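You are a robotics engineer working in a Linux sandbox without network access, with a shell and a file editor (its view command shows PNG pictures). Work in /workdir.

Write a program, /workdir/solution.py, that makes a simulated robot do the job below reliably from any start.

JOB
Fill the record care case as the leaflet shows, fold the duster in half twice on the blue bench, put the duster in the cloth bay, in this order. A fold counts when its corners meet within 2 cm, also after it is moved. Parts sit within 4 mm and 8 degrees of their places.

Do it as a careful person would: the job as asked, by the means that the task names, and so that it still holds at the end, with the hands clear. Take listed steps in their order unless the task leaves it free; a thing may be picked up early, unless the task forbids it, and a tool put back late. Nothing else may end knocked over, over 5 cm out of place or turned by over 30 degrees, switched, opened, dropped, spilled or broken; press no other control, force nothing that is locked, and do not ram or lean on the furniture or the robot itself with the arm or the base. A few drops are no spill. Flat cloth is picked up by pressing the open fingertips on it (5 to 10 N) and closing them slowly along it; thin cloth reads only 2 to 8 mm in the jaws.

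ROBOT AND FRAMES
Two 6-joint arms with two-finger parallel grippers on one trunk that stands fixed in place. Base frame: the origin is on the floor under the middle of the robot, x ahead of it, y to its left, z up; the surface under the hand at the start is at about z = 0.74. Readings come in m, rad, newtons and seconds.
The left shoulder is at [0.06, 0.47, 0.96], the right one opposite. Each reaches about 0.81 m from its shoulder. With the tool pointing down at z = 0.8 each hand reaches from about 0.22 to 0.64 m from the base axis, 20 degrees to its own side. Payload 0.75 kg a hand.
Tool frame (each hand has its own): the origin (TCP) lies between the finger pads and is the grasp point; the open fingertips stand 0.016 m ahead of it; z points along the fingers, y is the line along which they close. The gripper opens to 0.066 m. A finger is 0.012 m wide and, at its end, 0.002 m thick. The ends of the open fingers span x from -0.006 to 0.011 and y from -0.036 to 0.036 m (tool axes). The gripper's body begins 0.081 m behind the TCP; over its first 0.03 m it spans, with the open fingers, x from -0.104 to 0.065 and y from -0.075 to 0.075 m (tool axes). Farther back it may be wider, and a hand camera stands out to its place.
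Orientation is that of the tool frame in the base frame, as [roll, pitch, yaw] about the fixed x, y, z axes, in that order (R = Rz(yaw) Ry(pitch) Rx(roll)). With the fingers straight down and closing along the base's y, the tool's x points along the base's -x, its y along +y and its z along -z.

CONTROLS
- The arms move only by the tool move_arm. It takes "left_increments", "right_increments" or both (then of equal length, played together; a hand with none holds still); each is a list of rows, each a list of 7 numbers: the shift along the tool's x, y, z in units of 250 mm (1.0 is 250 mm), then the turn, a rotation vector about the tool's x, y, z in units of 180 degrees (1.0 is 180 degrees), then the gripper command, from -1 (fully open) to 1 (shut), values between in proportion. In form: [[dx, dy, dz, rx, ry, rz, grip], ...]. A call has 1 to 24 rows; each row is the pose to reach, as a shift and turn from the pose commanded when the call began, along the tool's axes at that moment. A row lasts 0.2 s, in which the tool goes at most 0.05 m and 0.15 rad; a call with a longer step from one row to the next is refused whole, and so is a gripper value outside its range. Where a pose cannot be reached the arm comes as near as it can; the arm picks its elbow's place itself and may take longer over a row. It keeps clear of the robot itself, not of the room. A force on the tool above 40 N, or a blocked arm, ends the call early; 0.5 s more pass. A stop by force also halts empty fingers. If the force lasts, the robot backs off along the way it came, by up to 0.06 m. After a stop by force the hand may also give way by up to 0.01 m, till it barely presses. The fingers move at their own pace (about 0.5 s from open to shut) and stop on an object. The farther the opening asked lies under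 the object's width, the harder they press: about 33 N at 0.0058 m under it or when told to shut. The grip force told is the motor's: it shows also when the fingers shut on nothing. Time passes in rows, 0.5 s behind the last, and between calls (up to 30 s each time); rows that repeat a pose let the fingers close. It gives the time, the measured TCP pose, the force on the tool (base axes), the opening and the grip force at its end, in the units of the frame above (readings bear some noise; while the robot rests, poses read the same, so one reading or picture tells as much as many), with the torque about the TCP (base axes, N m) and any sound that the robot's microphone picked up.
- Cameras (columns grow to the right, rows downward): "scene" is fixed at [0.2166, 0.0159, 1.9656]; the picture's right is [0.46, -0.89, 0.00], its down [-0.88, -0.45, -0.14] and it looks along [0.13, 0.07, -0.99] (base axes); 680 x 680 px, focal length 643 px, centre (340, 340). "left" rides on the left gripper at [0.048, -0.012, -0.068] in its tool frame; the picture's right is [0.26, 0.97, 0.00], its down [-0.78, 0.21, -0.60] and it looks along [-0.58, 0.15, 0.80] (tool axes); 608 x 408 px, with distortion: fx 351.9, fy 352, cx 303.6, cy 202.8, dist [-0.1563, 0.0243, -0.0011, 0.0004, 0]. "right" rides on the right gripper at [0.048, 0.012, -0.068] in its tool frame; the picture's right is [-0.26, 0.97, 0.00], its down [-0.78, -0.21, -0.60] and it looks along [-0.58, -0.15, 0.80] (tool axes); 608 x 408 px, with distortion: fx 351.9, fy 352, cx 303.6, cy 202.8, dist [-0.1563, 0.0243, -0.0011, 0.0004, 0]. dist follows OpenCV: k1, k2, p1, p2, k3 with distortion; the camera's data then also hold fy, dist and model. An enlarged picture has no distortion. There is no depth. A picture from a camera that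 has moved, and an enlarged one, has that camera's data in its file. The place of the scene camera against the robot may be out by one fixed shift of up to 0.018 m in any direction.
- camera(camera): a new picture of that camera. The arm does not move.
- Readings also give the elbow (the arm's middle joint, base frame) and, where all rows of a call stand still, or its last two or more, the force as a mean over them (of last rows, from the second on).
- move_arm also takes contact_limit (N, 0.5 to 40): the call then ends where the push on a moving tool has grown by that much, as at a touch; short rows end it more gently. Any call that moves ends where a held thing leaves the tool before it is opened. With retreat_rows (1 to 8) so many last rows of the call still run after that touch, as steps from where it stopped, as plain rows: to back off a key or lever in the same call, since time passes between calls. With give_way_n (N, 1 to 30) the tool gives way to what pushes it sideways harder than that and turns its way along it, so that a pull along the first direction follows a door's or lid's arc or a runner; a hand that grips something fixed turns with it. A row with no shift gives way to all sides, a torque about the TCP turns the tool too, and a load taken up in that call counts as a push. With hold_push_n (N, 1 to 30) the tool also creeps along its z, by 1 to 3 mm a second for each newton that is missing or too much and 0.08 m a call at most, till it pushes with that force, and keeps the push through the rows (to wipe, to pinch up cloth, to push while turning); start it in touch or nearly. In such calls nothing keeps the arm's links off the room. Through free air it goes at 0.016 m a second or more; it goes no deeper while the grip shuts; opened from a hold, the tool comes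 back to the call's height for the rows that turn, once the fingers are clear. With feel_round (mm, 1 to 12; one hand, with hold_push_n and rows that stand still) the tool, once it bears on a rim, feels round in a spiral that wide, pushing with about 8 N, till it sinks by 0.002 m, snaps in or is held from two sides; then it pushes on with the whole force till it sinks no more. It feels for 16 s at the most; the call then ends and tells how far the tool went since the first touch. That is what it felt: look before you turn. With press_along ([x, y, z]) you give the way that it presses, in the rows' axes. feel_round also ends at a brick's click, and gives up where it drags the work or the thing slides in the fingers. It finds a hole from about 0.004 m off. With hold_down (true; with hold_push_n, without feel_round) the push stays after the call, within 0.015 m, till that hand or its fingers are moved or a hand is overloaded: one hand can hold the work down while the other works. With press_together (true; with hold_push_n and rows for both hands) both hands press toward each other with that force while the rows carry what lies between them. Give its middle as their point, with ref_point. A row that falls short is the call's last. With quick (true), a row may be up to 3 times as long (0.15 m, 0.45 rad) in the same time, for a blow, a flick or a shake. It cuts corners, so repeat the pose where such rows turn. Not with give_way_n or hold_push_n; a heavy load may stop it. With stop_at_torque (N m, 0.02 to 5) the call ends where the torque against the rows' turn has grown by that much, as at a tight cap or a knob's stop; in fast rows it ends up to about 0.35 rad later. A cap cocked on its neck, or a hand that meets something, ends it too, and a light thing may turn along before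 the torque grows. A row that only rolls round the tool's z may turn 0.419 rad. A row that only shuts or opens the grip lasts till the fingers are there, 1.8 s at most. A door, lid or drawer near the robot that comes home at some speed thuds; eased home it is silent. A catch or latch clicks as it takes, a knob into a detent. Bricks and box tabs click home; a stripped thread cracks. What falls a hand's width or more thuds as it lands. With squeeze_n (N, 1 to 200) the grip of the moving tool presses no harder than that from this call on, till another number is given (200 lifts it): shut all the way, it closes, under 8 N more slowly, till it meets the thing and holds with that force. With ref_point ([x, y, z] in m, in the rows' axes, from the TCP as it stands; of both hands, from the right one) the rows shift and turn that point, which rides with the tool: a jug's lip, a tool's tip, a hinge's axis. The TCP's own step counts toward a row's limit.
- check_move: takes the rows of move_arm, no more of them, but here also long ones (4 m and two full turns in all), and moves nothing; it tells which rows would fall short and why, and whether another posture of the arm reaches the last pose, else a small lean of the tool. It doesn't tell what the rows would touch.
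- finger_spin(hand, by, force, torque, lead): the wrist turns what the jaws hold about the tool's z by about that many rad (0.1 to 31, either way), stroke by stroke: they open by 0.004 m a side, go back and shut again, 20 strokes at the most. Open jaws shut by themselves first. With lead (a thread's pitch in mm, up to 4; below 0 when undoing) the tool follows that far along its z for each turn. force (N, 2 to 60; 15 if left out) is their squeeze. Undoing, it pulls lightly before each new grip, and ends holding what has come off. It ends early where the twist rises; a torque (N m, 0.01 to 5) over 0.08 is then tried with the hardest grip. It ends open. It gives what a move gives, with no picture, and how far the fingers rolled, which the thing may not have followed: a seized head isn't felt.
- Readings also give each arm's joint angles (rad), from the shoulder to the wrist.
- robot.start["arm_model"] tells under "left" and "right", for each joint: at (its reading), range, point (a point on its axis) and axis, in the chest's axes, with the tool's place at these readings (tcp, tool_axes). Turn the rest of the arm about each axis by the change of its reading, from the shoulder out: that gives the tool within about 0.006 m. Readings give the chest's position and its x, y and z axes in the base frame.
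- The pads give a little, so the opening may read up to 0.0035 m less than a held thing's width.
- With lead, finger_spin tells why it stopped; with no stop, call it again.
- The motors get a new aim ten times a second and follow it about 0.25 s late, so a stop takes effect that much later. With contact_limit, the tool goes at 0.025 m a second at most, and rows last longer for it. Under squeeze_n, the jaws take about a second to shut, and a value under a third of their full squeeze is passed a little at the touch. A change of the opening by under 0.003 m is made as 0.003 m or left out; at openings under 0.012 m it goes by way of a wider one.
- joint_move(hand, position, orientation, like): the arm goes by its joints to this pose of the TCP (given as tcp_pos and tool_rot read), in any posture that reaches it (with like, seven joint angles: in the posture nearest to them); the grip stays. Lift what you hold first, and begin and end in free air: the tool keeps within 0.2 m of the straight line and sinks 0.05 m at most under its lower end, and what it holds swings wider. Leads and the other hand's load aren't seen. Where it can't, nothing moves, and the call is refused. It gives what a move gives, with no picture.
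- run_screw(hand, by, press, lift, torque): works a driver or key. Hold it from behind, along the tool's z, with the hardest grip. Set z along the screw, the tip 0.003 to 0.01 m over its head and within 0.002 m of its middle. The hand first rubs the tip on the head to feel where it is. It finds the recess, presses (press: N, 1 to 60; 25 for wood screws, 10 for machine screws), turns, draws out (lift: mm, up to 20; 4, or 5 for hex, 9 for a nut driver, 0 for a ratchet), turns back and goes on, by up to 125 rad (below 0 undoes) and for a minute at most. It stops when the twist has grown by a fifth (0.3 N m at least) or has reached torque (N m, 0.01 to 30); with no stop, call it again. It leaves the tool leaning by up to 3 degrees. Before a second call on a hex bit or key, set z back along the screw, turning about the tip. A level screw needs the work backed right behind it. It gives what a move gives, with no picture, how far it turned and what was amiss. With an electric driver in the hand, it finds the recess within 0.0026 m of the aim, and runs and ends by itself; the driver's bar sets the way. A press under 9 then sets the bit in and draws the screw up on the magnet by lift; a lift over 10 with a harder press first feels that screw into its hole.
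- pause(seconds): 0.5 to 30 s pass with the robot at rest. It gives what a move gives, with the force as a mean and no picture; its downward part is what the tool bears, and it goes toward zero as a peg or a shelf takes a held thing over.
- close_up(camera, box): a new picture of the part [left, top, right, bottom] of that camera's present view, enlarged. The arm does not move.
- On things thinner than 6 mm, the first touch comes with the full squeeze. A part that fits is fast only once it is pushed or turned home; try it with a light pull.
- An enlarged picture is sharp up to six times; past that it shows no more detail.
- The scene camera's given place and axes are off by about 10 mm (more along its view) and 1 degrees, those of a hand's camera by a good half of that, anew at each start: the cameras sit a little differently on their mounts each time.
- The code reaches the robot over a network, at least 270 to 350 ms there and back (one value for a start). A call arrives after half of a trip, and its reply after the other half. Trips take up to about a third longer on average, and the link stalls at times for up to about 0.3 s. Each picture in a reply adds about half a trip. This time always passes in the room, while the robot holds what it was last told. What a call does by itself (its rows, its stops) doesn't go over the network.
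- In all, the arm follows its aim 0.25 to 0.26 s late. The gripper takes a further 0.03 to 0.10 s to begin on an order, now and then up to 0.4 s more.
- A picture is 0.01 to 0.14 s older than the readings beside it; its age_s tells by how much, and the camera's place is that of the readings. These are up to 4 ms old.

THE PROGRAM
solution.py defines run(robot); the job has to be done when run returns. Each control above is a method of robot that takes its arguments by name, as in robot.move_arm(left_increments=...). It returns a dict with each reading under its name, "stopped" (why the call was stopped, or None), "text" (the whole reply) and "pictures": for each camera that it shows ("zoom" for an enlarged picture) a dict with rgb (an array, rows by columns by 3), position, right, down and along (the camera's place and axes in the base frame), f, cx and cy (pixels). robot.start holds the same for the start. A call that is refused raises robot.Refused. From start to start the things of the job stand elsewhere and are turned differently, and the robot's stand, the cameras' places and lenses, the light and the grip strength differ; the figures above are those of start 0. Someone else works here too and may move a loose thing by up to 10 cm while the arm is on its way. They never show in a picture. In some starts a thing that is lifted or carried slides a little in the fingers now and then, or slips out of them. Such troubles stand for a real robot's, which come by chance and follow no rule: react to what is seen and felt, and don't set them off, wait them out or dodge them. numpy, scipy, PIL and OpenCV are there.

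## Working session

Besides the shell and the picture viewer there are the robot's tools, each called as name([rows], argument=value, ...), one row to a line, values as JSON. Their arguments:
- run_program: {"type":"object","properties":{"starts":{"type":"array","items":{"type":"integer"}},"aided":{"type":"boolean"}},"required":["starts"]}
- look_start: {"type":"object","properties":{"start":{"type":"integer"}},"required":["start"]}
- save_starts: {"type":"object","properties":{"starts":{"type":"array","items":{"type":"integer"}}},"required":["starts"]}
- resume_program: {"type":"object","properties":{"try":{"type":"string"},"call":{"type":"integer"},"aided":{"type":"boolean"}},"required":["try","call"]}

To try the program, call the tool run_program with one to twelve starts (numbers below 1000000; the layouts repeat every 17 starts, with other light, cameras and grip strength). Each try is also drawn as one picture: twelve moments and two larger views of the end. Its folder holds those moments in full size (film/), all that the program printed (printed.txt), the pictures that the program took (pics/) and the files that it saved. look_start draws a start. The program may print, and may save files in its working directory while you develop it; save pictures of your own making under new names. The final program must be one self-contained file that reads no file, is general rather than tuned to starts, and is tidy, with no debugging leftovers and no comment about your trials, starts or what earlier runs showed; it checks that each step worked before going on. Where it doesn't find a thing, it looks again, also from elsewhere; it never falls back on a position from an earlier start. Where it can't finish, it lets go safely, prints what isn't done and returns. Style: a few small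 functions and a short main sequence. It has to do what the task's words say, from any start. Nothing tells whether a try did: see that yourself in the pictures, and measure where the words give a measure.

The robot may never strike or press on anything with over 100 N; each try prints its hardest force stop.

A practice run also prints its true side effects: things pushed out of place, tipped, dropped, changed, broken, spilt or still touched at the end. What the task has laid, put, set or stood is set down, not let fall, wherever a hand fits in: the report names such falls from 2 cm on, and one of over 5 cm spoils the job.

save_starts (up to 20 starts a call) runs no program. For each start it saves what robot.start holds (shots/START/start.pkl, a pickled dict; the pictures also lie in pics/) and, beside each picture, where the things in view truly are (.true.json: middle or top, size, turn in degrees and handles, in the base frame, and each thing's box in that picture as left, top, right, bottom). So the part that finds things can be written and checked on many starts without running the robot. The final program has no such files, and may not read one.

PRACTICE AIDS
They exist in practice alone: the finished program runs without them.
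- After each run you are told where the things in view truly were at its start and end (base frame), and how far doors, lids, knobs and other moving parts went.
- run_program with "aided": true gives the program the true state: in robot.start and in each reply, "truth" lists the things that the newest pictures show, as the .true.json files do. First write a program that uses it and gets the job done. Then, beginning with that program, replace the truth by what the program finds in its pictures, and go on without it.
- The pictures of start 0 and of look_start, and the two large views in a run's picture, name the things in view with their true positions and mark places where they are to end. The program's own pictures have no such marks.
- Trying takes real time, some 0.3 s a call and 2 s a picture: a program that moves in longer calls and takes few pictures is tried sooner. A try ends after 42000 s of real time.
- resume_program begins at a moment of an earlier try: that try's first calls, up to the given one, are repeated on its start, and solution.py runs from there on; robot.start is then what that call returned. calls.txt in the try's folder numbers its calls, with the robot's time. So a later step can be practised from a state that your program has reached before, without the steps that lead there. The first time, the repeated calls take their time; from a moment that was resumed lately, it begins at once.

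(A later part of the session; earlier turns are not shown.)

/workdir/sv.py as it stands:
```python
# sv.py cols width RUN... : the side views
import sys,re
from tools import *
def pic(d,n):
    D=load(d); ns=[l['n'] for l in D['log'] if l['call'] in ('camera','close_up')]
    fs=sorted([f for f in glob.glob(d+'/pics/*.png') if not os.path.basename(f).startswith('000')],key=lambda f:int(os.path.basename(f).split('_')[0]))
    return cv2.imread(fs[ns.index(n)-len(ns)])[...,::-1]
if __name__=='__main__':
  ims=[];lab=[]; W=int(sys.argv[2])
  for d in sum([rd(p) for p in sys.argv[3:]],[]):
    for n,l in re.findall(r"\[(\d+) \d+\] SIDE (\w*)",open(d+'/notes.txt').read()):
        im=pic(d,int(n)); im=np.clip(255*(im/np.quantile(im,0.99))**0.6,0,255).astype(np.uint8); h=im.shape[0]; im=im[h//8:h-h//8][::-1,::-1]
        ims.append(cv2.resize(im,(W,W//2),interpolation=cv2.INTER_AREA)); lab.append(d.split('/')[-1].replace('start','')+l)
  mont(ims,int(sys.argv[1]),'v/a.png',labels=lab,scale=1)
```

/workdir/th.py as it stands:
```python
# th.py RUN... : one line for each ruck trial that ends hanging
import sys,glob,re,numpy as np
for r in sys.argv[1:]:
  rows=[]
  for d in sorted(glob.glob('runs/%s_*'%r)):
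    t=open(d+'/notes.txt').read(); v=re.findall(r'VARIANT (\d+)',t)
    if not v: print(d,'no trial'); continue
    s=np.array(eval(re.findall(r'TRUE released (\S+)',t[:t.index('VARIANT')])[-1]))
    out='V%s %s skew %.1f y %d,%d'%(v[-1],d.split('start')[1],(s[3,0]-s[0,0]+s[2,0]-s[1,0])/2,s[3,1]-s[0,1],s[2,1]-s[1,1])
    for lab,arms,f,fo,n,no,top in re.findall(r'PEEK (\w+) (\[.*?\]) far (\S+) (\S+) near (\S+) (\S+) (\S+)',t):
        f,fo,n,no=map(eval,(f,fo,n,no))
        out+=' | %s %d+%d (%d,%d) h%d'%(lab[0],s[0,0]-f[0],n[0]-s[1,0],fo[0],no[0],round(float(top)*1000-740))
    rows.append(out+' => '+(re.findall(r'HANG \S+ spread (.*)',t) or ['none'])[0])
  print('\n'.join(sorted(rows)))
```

run_program(starts=[1905,223,2041,2031,2048,2058,157,1871,1840,1942,1854,2013], aided=true)

```text
start 1905: the program ran to its end; ended at 372 s after 158 calls; force stops 0; side effects: rk cloth is still touched; picture: runs/203_start1905/film.png
truly, at the start (base frame, m): wash bottle middle [0.651, -0.145, 0.788], turned -109.0 degrees; stylus fluid bottle middle [0.596, -0.24, 0.771], turned -86.0 degrees; stylus brush middle [0.539, -0.373, 0.761], turned -102.0 degrees; record weight middle [0.619, -0.073, 0.762], turned -94.0 degrees; single adapter middle [0.542, -0.129, 0.754], turned -108.0 degrees; bubble level middle [0.643, -0.209, 0.753], turned -93.0 degrees; record brush middle [0.581, 0.018, 0.755], turned -45.0 degrees; spare stylus pod middle [0.547, -0.258, 0.756], turned -78.0 degrees; duster middle [0.47, 0.271, 0.742], its own corners [[0.301, 0.39, 0.741], [0.341, 0.115, 0.741], [0.637, 0.146, 0.741], [0.594, 0.438, 0.741]], 98% lying open; blue bench top [0.625, 0.1, 0.74], turned -90.0 degrees; cloth bay top [0.4, -0.071, 0.746],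 turned -90.0 degrees; record care case middle [0.4, -0.155, 0.755], turned -90.0 degrees
truly, at the end (base frame, m): wash bottle middle [0.651, -0.145, 0.788], turned -109.0 degrees; stylus fluid bottle middle [0.596, -0.24, 0.771], turned -86.0 degrees; stylus brush middle [0.539, -0.373, 0.761], turned -102.0 degrees; record weight middle [0.619, -0.073, 0.762], turned -94.0 degrees; single adapter middle [0.542, -0.129, 0.754], turned -108.0 degrees; bubble level middle [0.643, -0.209, 0.753], turned -93.0 degrees; record brush middle [0.581, 0.018, 0.755], turned -45.0 degrees; spare stylus pod middle [0.547, -0.258, 0.756], turned -78.0 degrees; duster middle [0.431, 0.131, 0.822], its own corners [[0.439, 0.209, 0.759], [0.417, 0.209, 0.758], [0.395, 0.155, 0.741], [0.473, 0.152, 0.741]], 10% lying open; blue bench top [0.625, 0.1, 0.74], turned -90.0 degrees; cloth bay top [0.4, -0.071, 0.746], turned -90.0 degrees; record care case middle [0.4, -0.155, 0.755], turned -90.0 degrees; leaflet middle [0.796, -0.077, 0.873], turned -91.0 degrees

start 223: the program ran to its end; ended at 372 s after 153 calls; force stops 0; side effects: rk cloth is still touched; picture: runs/203_start223/film.png
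truly, at the start (base frame, m): wash bottle middle [0.595, -0.103, 0.788], turned -98.0 degrees; stylus fluid bottle middle [0.651, -0.128, 0.771], turned -69.0 degrees; stylus brush middle [0.581, -0.349, 0.761], turned -61.0 degrees; record weight middle [0.64, -0.028, 0.762], turned -97.0 degrees; single adapter middle [0.561, -0.18, 0.754], turned -74.0 degrees; bubble level middle [0.638, -0.187, 0.753], turned -108.0 degrees; record brush middle [0.568, 0.007, 0.755], turned -88.0 degrees; spare stylus pod middle [0.586, -0.261, 0.756], turned -70.0 degrees; duster middle [0.47, 0.271, 0.742], its own corners [[0.301, 0.39, 0.741], [0.341, 0.115, 0.741], [0.637, 0.146, 0.741], [0.594, 0.438, 0.741]], 98% lying open; blue bench top [0.625, 0.1, 0.74], turned -90.0 degrees; cloth bay top [0.4, -0.071, 0.746], turned -90.0 degrees; record care case middle [0.4, -0.155, 0.755], turned -90.0 degrees
truly, at the end (base frame, m): wash bottle middle [0.595, -0.103, 0.788], turned -98.0 degrees; stylus fluid bottle middle [0.651, -0.128, 0.771], turned -69.0 degrees; stylus brush middle [0.581, -0.349, 0.761], turned -61.0 degrees; record weight middle [0.64, -0.028, 0.762], turned -97.0 degrees; single adapter middle [0.561, -0.18, 0.754], turned -74.0 degrees; bubble level middle [0.638, -0.187, 0.753], turned -108.0 degrees; record brush middle [0.568, 0.007, 0.755], turned -88.0 degrees; spare stylus pod middle [0.586, -0.261, 0.756], turned -70.0 degrees; duster middle [0.429, 0.153, 0.84], its own corners [[0.433, 0.237, 0.791], [0.415, 0.222, 0.771], [0.416, 0.222, 0.768], [0.433, 0.219, 0.768]], 8% lying open; blue bench top [0.625, 0.1, 0.74], turned -90.0 degrees; record care case middle [0.4, -0.155, 0.755], turned -90.0 degrees; leaflet middle [0.839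, -0.041, 0.873], turned -78.0 degrees

start 2041: the program ran to its end; ended at 376 s after 155 calls; force stops 0; side effects: rk cloth is still touched; picture: runs/203_start2041/film.png
truly, at the start (base frame, m): wash bottle middle [0.651, -0.145, 0.788], turned -109.0 degrees; stylus fluid bottle middle [0.596, -0.24, 0.771], turned -86.0 degrees; stylus brush middle [0.539, -0.373, 0.761], turned -102.0 degrees; record weight middle [0.619, -0.073, 0.762], turned -94.0 degrees; single adapter middle [0.542, -0.129, 0.754], turned -108.0 degrees; bubble level middle [0.643, -0.209, 0.753], turned -93.0 degrees; record brush middle [0.581, 0.018, 0.755], turned -45.0 degrees; spare stylus pod middle [0.547, -0.258, 0.756], turned -78.0 degrees; duster middle [0.47, 0.271, 0.742], its own corners [[0.301, 0.39, 0.741], [0.341, 0.115, 0.741], [0.637, 0.146, 0.741], [0.594, 0.438, 0.741]], 98% lying open; blue bench top [0.625, 0.1, 0.74], turned -90.0 degrees; cloth bay top [0.4, -0.071, 0.746], turned -90.0 degrees; record care case middle [0.4, -0.155, 0.755], turned -90.0 degrees
truly, at the end (base frame, m): wash bottle middle [0.651, -0.145, 0.788], turned -109.0 degrees; stylus fluid bottle middle [0.596, -0.24, 0.771], turned -86.0 degrees; stylus brush middle [0.539, -0.373, 0.761], turned -102.0 degrees; record weight middle [0.619, -0.073, 0.762], turned -94.0 degrees; single adapter middle [0.542, -0.129, 0.754], turned -108.0 degrees; bubble level middle [0.643, -0.209, 0.753], turned -93.0 degrees; record brush middle [0.581, 0.018, 0.755], turned -45.0 degrees; spare stylus pod middle [0.547, -0.258, 0.756], turned -78.0 degrees; duster middle [0.437, 0.148, 0.837], its own corners [[0.453, 0.216, 0.77], [0.408, 0.215, 0.771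], [0.429, 0.217, 0.762], [0.443, 0.215, 0.762]], 8% lying open; blue bench top [0.625, 0.1, 0.74], turned -90.0 degrees; cloth bay top [0.4, -0.071, 0.746], turned -90.0 degrees; record care case middle [0.4, -0.155, 0.755], turned -90.0 degrees; leaflet middle [0.796, -0.077, 0.873], turned -91.0 degrees

start 2031: the program ran to its end; ended at 384 s after 157 calls; force stops 1, the hardest at 40 N; side effects: rk cloth is still touched; picture: runs/203_start2031/film.png
truly, at the start (base frame, m): wash bottle middle [0.616, -0.142, 0.788], turned -70.0 degrees; stylus fluid bottle middle [0.6, -0.244, 0.771], turned -57.0 degrees; stylus brush middle [0.507, -0.371, 0.761], turned -93.0 degrees; record weight middle [0.55, -0.088, 0.762], turned -85.0 degrees; single adapter middle [0.551, -0.167, 0.754], turned -82.0 degrees; bubble level middle [0.548, -0.248, 0.753], turned -85.0 degrees; record brush middle [0.567, 0.009, 0.755], turned -91.0 degrees; spare stylus pod middle [0.62, -0.322, 0.756], turned -108.0 degrees; duster middle [0.47, 0.271, 0.742], its own corners [[0.301, 0.39, 0.741], [0.341, 0.115, 0.741], [0.637, 0.146, 0.741], [0.594, 0.438, 0.741]], 98% lying open; blue bench top [0.625, 0.1, 0.74], turned -90.0 degrees; cloth bay top [0.4, -0.071, 0.746], turned -90.0 degrees; record care case middle [0.4, -0.155, 0.755], turned -90.0 degrees; leaflet middle [0.765, -0.087, 0.873], turned -93.0 degrees
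truly, at the end (base frame, m): wash bottle middle [0.616, -0.142, 0.788], turned -70.0 degrees; stylus fluid bottle middle [0.6, -0.244, 0.771], turned -57.0 degrees; stylus brush middle [0.507, -0.371, 0.761], turned -93.0 degrees; record weight middle [0.55, -0.088, 0.762], turned -85.0 degrees; single adapter middle [0.551, -0.167, 0.754], turned -82.0 degrees; bubble level middle [0.548, -0.248, 0.753], turned -85.0 degrees; record brush middle [0.567, 0.009, 0.755], turned -91.0 degrees; spare stylus pod middle [0.62, -0.322, 0.756], turned -108.0 degrees; duster middle [0.432, 0.137, 0.829], its own corners [[0.443, 0.207, 0.759], [0.427, 0.206, 0.759], [0.431, 0.208, 0.757], [0.439, 0.208, 0.757]], 5% lying open; blue bench top [0.625, 0.1, 0.74], turned -90.0 degrees; cloth bay top [0.4, -0.071, 0.746], turned -90.0 degrees; record care case middle [0.4, -0.155, 0.755], turned -90.0 degrees; leaflet middle [0.765, -0.087, 0.873], turned -93.0 degrees

start 2048: the program ran to its end; ended at 389 s after 160 calls; force stops 0; side effects: rk cloth is still touched; picture: runs/203_start2048/film.png
truly, at the start (base frame, m): wash bottle middle [0.616, -0.142, 0.788], turned -70.0 degrees; stylus fluid bottle middle [0.6, -0.244, 0.771], turned -57.0 degrees; stylus brush middle [0.507, -0.371, 0.761], turned -93.0 degrees; record weight middle [0.55, -0.088, 0.762], turned -85.0 degrees; single adapter middle [0.551, -0.167, 0.754], turned -82.0 degrees; bubble level middle [0.548, -0.248, 0.753], turned -85.0 degrees; record brush middle [0.567, 0.009, 0.755], turned -91.0 degrees; spare stylus pod middle [0.62, -0.322, 0.756], turned -108.0 degrees; duster middle [0.47, 0.271, 0.742], its own corners [[0.301, 0.39, 0.741], [0.341, 0.115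, 0.741], [0.637, 0.146, 0.741], [0.594, 0.438, 0.741]], 98% lying open; blue bench top [0.625, 0.1, 0.74], turned -90.0 degrees; cloth bay top [0.4, -0.071, 0.746], turned -90.0 degrees; record care case middle [0.4, -0.155, 0.755], turned -90.0 degrees
truly, at the end (base frame, m): wash bottle middle [0.616, -0.142, 0.788], turned -70.0 degrees; stylus fluid bottle middle [0.6, -0.244, 0.771], turned -57.0 degrees; stylus brush middle [0.507, -0.371, 0.761], turned -93.0 degrees; record weight middle [0.55, -0.088, 0.762], turned -85.0 degrees; single adapter middle [0.551, -0.167, 0.754], turned -82.0 degrees; bubble level middle [0.548, -0.248, 0.753], turned -85.0 degrees; record brush middle [0.567, 0.009, 0.755], turned -91.0 degrees; spare stylus pod middle [0.62, -0.322, 0.756], turned -108.0 degrees; duster middle [0.427, 0.147, 0.828], its own corners [[0.443, 0.219, 0.763], [0.411, 0.221, 0.764], [0.425, 0.22, 0.757], [0.439, 0.218, 0.76]], 6% lying open; blue bench top [0.625, 0.1, 0.74], turned -90.0 degrees; record care case middle [0.4, -0.155, 0.755], turned -90.0 degrees; leaflet middle [0.765, -0.087, 0.873], turned -93.0 degrees

start 2058: the program ran to its end; ended at 377 s after 154 calls; force stops 0; side effects: rk cloth is still touched; picture: runs/203_start2058/film.png
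truly, at the start (base frame, m): wash bottle middle [0.651, -0.145, 0.788], turned -109.0 degrees; stylus fluid bottle middle [0.596, -0.24, 0.771], turned -86.0 degrees; stylus brush middle [0.539, -0.373, 0.761], turned -102.0 degrees; record weight middle [0.619, -0.073, 0.762], turned -94.0 degrees; single adapter middle [0.542, -0.129, 0.754], turned -108.0 degrees; bubble level middle [0.643, -0.209, 0.753], turned -93.0 degrees; record brush middle [0.581, 0.018, 0.755], turned -45.0 degrees; spare stylus pod middle [0.547, -0.258, 0.756], turned -78.0 degrees; duster middle [0.47, 0.271, 0.742], its own corners [[0.301, 0.39, 0.741], [0.341, 0.115, 0.741], [0.637, 0.146, 0.741], [0.594, 0.438, 0.741]], 98% lying open; blue bench top [0.625, 0.1, 0.74], turned -90.0 degrees; cloth bay top [0.4, -0.071, 0.746], turned -90.0 degrees; record care case middle [0.4, -0.155, 0.755], turned -90.0 degrees
truly, at the end (base frame, m): wash bottle middle [0.651, -0.145, 0.788], turned -109.0 degrees; stylus fluid bottle middle [0.596, -0.24, 0.771], turned -86.0 degrees; stylus brush middle [0.539, -0.373, 0.761], turned -102.0 degrees; record weight middle [0.619, -0.073, 0.762], turned -94.0 degrees; single adapter middle [0.542, -0.129, 0.754], turned -108.0 degrees; bubble level middle [0.643, -0.209, 0.753], turned -93.0 degrees; record brush middle [0.581, 0.018, 0.755], turned -45.0 degrees; spare stylus pod middle [0.547, -0.258, 0.756], turned -78.0 degrees; duster middle [0.436, 0.12, 0.817], its own corners [[0.439, 0.2, 0.763], [0.433, 0.221, 0.766], [0.375, 0.119, 0.741], [0.495, 0.1, 0.741]], 14% lying open; blue bench top [0.625, 0.1, 0.74], turned -90.0 degrees; cloth bay top [0.4, -0.071, 0.746], turned -90.0 degrees; record care case middle [0.4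, -0.155, 0.755], turned -90.0 degrees; leaflet middle [0.796, -0.077, 0.873], turned -91.0 degrees

start 157: the program ran to its end; ended at 415 s after 162 calls; force stops 0; side effects: rk cloth is still touched; picture: runs/203_start157/film.png
truly, at the start (base frame, m): wash bottle middle [0.652, -0.155, 0.788], turned -71.0 degrees; stylus fluid bottle middle [0.706, -0.163, 0.771], turned -68.0 degrees; stylus brush middle [0.587, -0.321, 0.761], turned -76.0 degrees; record weight middle [0.635, -0.062, 0.762], turned -55.0 degrees; single adapter middle [0.554, -0.172, 0.754], turned -95.0 degrees; bubble level middle [0.549, -0.273, 0.753], turned -105.0 degrees; record brush middle [0.542, -0.004, 0.755], turned -98.0 degrees; spare stylus pod middle [0.63, -0.255, 0.756], turned -56.0 degrees; duster middle [0.47, 0.271, 0.742], its own corners [[0.301, 0.39, 0.741], [0.341, 0.115, 0.741], [0.637, 0.146, 0.741], [0.594, 0.438, 0.741]], 98% lying open; blue bench top [0.625, 0.1, 0.74], turned -90.0 degrees; cloth bay top [0.4, -0.071, 0.746], turned -90.0 degrees; record care case middle [0.4, -0.155, 0.755], turned -90.0 degrees
truly, at the end (base frame, m): wash bottle middle [0.652, -0.155, 0.788], turned -71.0 degrees; stylus fluid bottle middle [0.706, -0.163, 0.771], turned -68.0 degrees; stylus brush middle [0.587, -0.321, 0.761], turned -76.0 degrees; record weight middle [0.635, -0.062, 0.762], turned -55.0 degrees; single adapter middle [0.554, -0.172, 0.754], turned -95.0 degrees; bubble level middle [0.549, -0.273, 0.753], turned -105.0 degrees; record brush middle [0.542, -0.004, 0.755], turned -98.0 degrees; spare stylus pod middle [0.63, -0.255, 0.756], turned -56.0 degrees; duster middle [0.432, 0.127, 0.814], its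 own corners [[0.44, 0.214, 0.759], [0.435, 0.209, 0.758], [0.372, 0.167, 0.741], [0.49, 0.151, 0.741]], 13% lying open; blue bench top [0.625, 0.1, 0.74], turned -90.0 degrees; cloth bay top [0.4, -0.071, 0.746], turned -90.0 degrees; record care case middle [0.4, -0.155, 0.755], turned -90.0 degrees

start 1871: the program ran to its end; ended at 388 s after 160 calls; force stops 0; side effects: rk cloth is still touched; picture: runs/203_start1871/film.png
truly, at the start (base frame, m): wash bottle middle [0.651, -0.145, 0.788], turned -109.0 degrees; stylus fluid bottle middle [0.596, -0.24, 0.771], turned -86.0 degrees; stylus brush middle [0.539, -0.373, 0.761], turned -102.0 degrees; record weight middle [0.619, -0.073, 0.762], turned -94.0 degrees; single adapter middle [0.542, -0.129, 0.754], turned -108.0 degrees; bubble level middle [0.643, -0.209, 0.753], turned -93.0 degrees; record brush middle [0.581, 0.018, 0.755], turned -45.0 degrees; spare stylus pod middle [0.547, -0.258, 0.756], turned -78.0 degrees; duster middle [0.47, 0.271, 0.742], its own corners [[0.301, 0.39, 0.741], [0.341, 0.115, 0.741], [0.637, 0.146, 0.741], [0.594, 0.438, 0.741]], 98% lying open; blue bench top [0.625, 0.1, 0.74], turned -90.0 degrees; cloth bay top [0.4, -0.071, 0.746], turned -90.0 degrees; record care case middle [0.4, -0.155, 0.755], turned -90.0 degrees
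truly, at the end (base frame, m): wash bottle middle [0.651, -0.145, 0.788], turned -109.0 degrees; stylus fluid bottle middle [0.596, -0.24, 0.771], turned -86.0 degrees; stylus brush middle [0.539, -0.373, 0.761], turned -102.0 degrees; record weight middle [0.619, -0.073, 0.762], turned -94.0 degrees; single adapter middle [0.542, -0.129, 0.754], turned -108.0 degrees; bubble level middle [0.643, -0.209, 0.753], turned -93.0 degrees; record brush middle [0.581, 0.018, 0.755], turned -45.0 degrees; spare stylus pod middle [0.547, -0.258, 0.756], turned -78.0 degrees; duster middle [0.433, 0.131, 0.818], its own corners [[0.44, 0.214, 0.76], [0.417, 0.22, 0.762], [0.398, 0.154, 0.741], [0.483, 0.15, 0.741]], 11% lying open; blue bench top [0.625, 0.1, 0.74], turned -90.0 degrees; cloth bay top [0.4, -0.071, 0.746], turned -90.0 degrees; record care case middle [0.4, -0.155, 0.755], turned -90.0 degrees; leaflet middle [0.796, -0.077, 0.873], turned -91.0 degrees

start 1840: the program ran to its end; ended at 372 s after 157 calls; force stops 0; side effects: rk cloth is still touched; picture: runs/203_start1840/film.png
truly, at the start (base frame, m): wash bottle middle [0.652, -0.155, 0.788], turned -71.0 degrees; stylus fluid bottle middle [0.707, -0.162, 0.771], turned -68.0 degrees; stylus brush middle [0.587, -0.321, 0.761], turned -76.0 degrees; record weight middle [0.635, -0.061, 0.762], turned -55.0 degrees; single adapter middle [0.554, -0.172, 0.754], turned -95.0 degrees; bubble level middle [0.549, -0.273, 0.753], turned -105.0 degrees; record brush middle [0.542, -0.004, 0.755], turned -98.0 degrees; spare stylus pod middle [0.631, -0.255, 0.756], turned -56.0 degrees; duster middle [0.47, 0.271, 0.742], its own corners [[0.301, 0.39, 0.741], [0.341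, 0.115, 0.741], [0.637, 0.146, 0.741], [0.594, 0.439, 0.741]], 98% lying open; blue bench top [0.625, 0.1, 0.74], turned -90.0 degrees; cloth bay top [0.4, -0.071, 0.746], turned -90.0 degrees; record care case middle [0.4, -0.155, 0.755], turned -90.0 degrees
truly, at the end (base frame, m): wash bottle middle [0.652, -0.155, 0.788], turned -71.0 degrees; stylus fluid bottle middle [0.707, -0.162, 0.771], turned -68.0 degrees; stylus brush middle [0.587, -0.321, 0.761], turned -76.0 degrees; record weight middle [0.635, -0.061, 0.762], turned -55.0 degrees; single adapter middle [0.554, -0.172, 0.754], turned -95.0 degrees; bubble level middle [0.549, -0.273, 0.753], turned -105.0 degrees; record brush middle [0.542, -0.004, 0.755], turned -98.0 degrees; spare stylus pod middle [0.631, -0.255, 0.756], turned -56.0 degrees; duster middle [0.433, 0.133, 0.821], its own corners [[0.432, 0.213, 0.763], [0.408, 0.22, 0.768], [0.4, 0.153, 0.741], [0.482, 0.149, 0.741]], 11% lying open; blue bench top [0.625, 0.1, 0.74], turned -90.0 degrees; record care case middle [0.4, -0.155, 0.755], turned -90.0 degrees

start 1942: the program ran to its end; ended at 367 s after 159 calls; force stops 0; side effects: rk cloth is still touched; picture: runs/203_start1942/film.png
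truly, at the start (base frame, m): wash bottle middle [0.652, -0.155, 0.788], turned -71.0 degrees; stylus fluid bottle middle [0.706, -0.163, 0.771], turned -68.0 degrees; stylus brush middle [0.587, -0.321, 0.761], turned -76.0 degrees; record weight middle [0.635, -0.062, 0.762], turned -55.0 degrees; single adapter middle [0.554, -0.172, 0.754], turned -95.0 degrees; bubble level middle [0.549, -0.273, 0.753], turned -105.0 degrees; record brush middle [0.542, -0.004, 0.755], turned -98.0 degrees; spare stylus pod middle [0.63, -0.255, 0.756], turned -56.0 degrees; duster middle [0.47, 0.271, 0.742], its own corners [[0.301, 0.39, 0.741], [0.341, 0.115, 0.741], [0.637, 0.146, 0.741], [0.594, 0.438, 0.741]], 98% lying open; blue bench top [0.625, 0.1, 0.74], turned -90.0 degrees; cloth bay top [0.4, -0.071, 0.746], turned -90.0 degrees; record care case middle [0.4, -0.155, 0.755], turned -90.0 degrees
truly, at the end (base frame, m): wash bottle middle [0.652, -0.155, 0.788], turned -71.0 degrees; stylus fluid bottle middle [0.706, -0.163, 0.771], turned -68.0 degrees; stylus brush middle [0.587, -0.321, 0.761], turned -76.0 degrees; record weight middle [0.635, -0.062, 0.762], turned -55.0 degrees; single adapter middle [0.554, -0.172, 0.754], turned -95.0 degrees; bubble level middle [0.549, -0.273, 0.753], turned -105.0 degrees; record brush middle [0.542, -0.004, 0.755], turned -98.0 degrees; spare stylus pod middle [0.63, -0.255, 0.756], turned -56.0 degrees; duster middle [0.433, 0.144, 0.825], its own corners [[0.467, 0.214, 0.766], [0.426, 0.219, 0.763], [0.434, 0.217, 0.755], [0.462, 0.206, 0.757]], 7% lying open; blue bench top [0.625, 0.1, 0.74], turned -90.0 degrees; cloth bay top [0.4, -0.071, 0.746], turned -90.0 degrees; record care case middle [0.4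, -0.155, 0.755], turned -90.0 degrees

start 1854: the program ran to its end; ended at 379 s after 155 calls; force stops 0; side effects: rk cloth is still touched; picture: runs/203_start1854/film.png
truly, at the start (base frame, m): wash bottle middle [0.651, -0.145, 0.788], turned -109.0 degrees; stylus fluid bottle middle [0.597, -0.24, 0.771], turned -86.0 degrees; stylus brush middle [0.54, -0.373, 0.761], turned -102.0 degrees; record weight middle [0.619, -0.072, 0.762], turned -94.0 degrees; single adapter middle [0.542, -0.129, 0.754], turned -108.0 degrees; bubble level middle [0.643, -0.209, 0.753], turned -93.0 degrees; record brush middle [0.581, 0.018, 0.755], turned -45.0 degrees; spare stylus pod middle [0.547, -0.257, 0.756], turned -78.0 degrees; duster middle [0.47, 0.271, 0.742], its own corners [[0.301, 0.39, 0.741], [0.341, 0.115, 0.741], [0.637, 0.146, 0.741], [0.594, 0.439, 0.741]], 98% lying open; blue bench top [0.625, 0.1, 0.74], turned -90.0 degrees; cloth bay top [0.4, -0.071, 0.746], turned -90.0 degrees; record care case middle [0.4, -0.155, 0.755], turned -90.0 degrees; leaflet middle [0.796, -0.077, 0.873], turned -91.0 degrees
truly, at the end (base frame, m): wash bottle middle [0.651, -0.145, 0.788], turned -109.0 degrees; stylus fluid bottle middle [0.597, -0.24, 0.771], turned -86.0 degrees; stylus brush middle [0.54, -0.373, 0.761], turned -102.0 degrees; record weight middle [0.619, -0.072, 0.762], turned -94.0 degrees; single adapter middle [0.542, -0.129, 0.754], turned -108.0 degrees; bubble level middle [0.643, -0.209, 0.753], turned -93.0 degrees; record brush middle [0.581, 0.018, 0.755], turned -45.0 degrees; spare stylus pod middle [0.547, -0.257, 0.756], turned -78.0 degrees; duster middle [0.43, 0.123, 0.809], its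 own corners [[0.419, 0.211, 0.758], [0.414, 0.221, 0.763], [0.355, 0.138, 0.741], [0.488, 0.121, 0.742]], 16% lying open; blue bench top [0.625, 0.1, 0.74], turned -90.0 degrees; cloth bay top [0.4, -0.071, 0.746], turned -90.0 degrees; record care case middle [0.4, -0.155, 0.755], turned -90.0 degrees; leaflet middle [0.796, -0.077, 0.873], turned -91.0 degrees

start 2013: the program ran to its end; ended at 382 s after 156 calls; force stops 0; side effects: rk cloth is still touched; picture: runs/203_start2013/film.png
truly, at the start (base frame, m): wash bottle middle [0.683, -0.301, 0.788], turned -70.0 degrees; stylus fluid bottle middle [0.623, -0.301, 0.771], turned -59.0 degrees; stylus brush middle [0.65, -0.492, 0.761], turned -99.0 degrees; record weight middle [0.635, -0.212, 0.762], turned -78.0 degrees; single adapter middle [0.541, -0.311, 0.754], turned -95.0 degrees; bubble level middle [0.613, -0.451, 0.753], turned -89.0 degrees; record brush middle [0.543, -0.22, 0.755], turned -88.0 degrees; spare stylus pod middle [0.684, -0.413, 0.756], turned -61.0 degrees; duster middle [0.47, 0.071, 0.742], its own corners [[0.301, 0.19, 0.741], [0.341, -0.085, 0.741], [0.637, -0.054, 0.741], [0.594, 0.238, 0.741]], 98% lying open; blue bench top [0.625, -0.1, 0.74], turned -90.0 degrees; cloth bay top [0.4, -0.271, 0.746], turned -90.0 degrees; record care case middle [0.4, -0.355, 0.755], turned -90.0 degrees
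truly, at the end (base frame, m): wash bottle middle [0.683, -0.301, 0.788], turned -70.0 degrees; stylus fluid bottle middle [0.623, -0.301, 0.771], turned -59.0 degrees; stylus brush middle [0.65, -0.492, 0.761], turned -99.0 degrees; record weight middle [0.635, -0.212, 0.762], turned -78.0 degrees; single adapter middle [0.541, -0.311, 0.754], turned -95.0 degrees; bubble level middle [0.613, -0.451, 0.753], turned -89.0 degrees; record brush middle [0.543, -0.22, 0.755], turned -88.0 degrees; spare stylus pod middle [0.684, -0.413, 0.756], turned -61.0 degrees; duster middle [0.435, 0.119, 0.823], its own corners [[0.446, 0.187, 0.756], [0.427, 0.191, 0.755], [0.414, 0.164, 0.741], [0.468, 0.142, 0.741]], 8% lying open; blue bench top [0.625, -0.1, 0.74], turned -90.0 degrees
```

```bash
cd /workdir; python3 th.py 203; python3 sv.py 4 380 203
```

```text
V0 1854 skew 1.0 y -2,2 | w 10+9 (2,2) h19 | s 17+15 (8,-2) h22 => 104 o 1.6/2.2
V0 1871 skew 2.5 y -3,2 | w 10+11 (3,2) h18 | s 15+17 (11,0) h24 => 75 o 3.1/2.0
V0 1942 skew 0.5 y -2,2 | w 9+10 (2,1) h20 | s 18+18 (1,-2) h26 => 16 o 2.2/2.9
V0 2031 skew 0.0 y -1,2 | w 8+13 (0,-2) h20 | s 15+21 (0,-1) h23 => 3 o 2.4/4.0
V0 2041 skew 0.5 y -2,3 | w 10+10 (1,-1) h19 | s 17+16 (1,-1) h29 => 7 o 2.1/2.9
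V0 2048 skew 0.5 y -2,2 | w 10+11 (2,0) h20 | s 21+15 (1,-2) h26 => 6 o 3.2/3.1
V1 157 skew 0.5 y -2,0 | w 9+11 (0,-3) h17 | s 14+16 (7,-9) h23 => 67 o 1.8/1.9
V1 1840 skew 0.5 y -4,2 | w 9+11 (1,0) h19 | s 19+14 (11,-4) h26 => 76 o 2.9/1.7
V1 1905 skew 1.5 y -4,3 | w 8+12 (6,-4) h16 | s 19+14 (19,-11) h24 => 62 o 2.4/1.8
V1 2013 skew -1.0 y -3,0 | w 8+11 (3,-5) h15 | s 16+19 (14,-16) h24 => 50 o 2.4/2.2
V1 2058 skew 0.0 y -2,1 | w 9+14 (2,-5) h16 | s 18+15 (14,-8) h26 => 130 o 2.0/1.7
V1 223 skew -2.5 y -1,-4 | w 9+8 (-2,-3) h18 | s 32+20 (14,-2) h30 => 28 o 3.1/3.4
```

View /workdir/v/a.png

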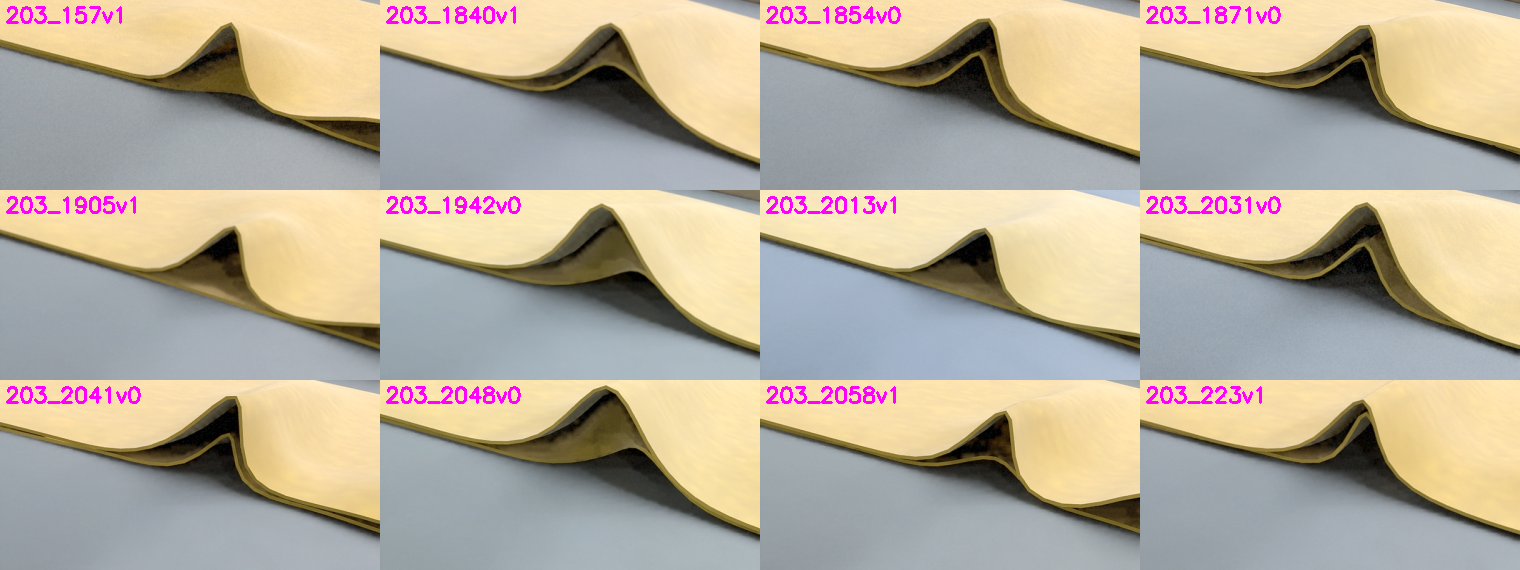

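```bash
cd /workdir && wc -l src/*.py
```

```text
  117 src/10_geometry.py
  178 src/20_vision.py
  189 src/25_parts.py
  277 src/30_arm.py
  169 src/35_scene.py
  178 src/40_plan.py
  254 src/50_pack.py
  419 src/60_cloth.py
   48 src/70_main.py
 1829 total
```

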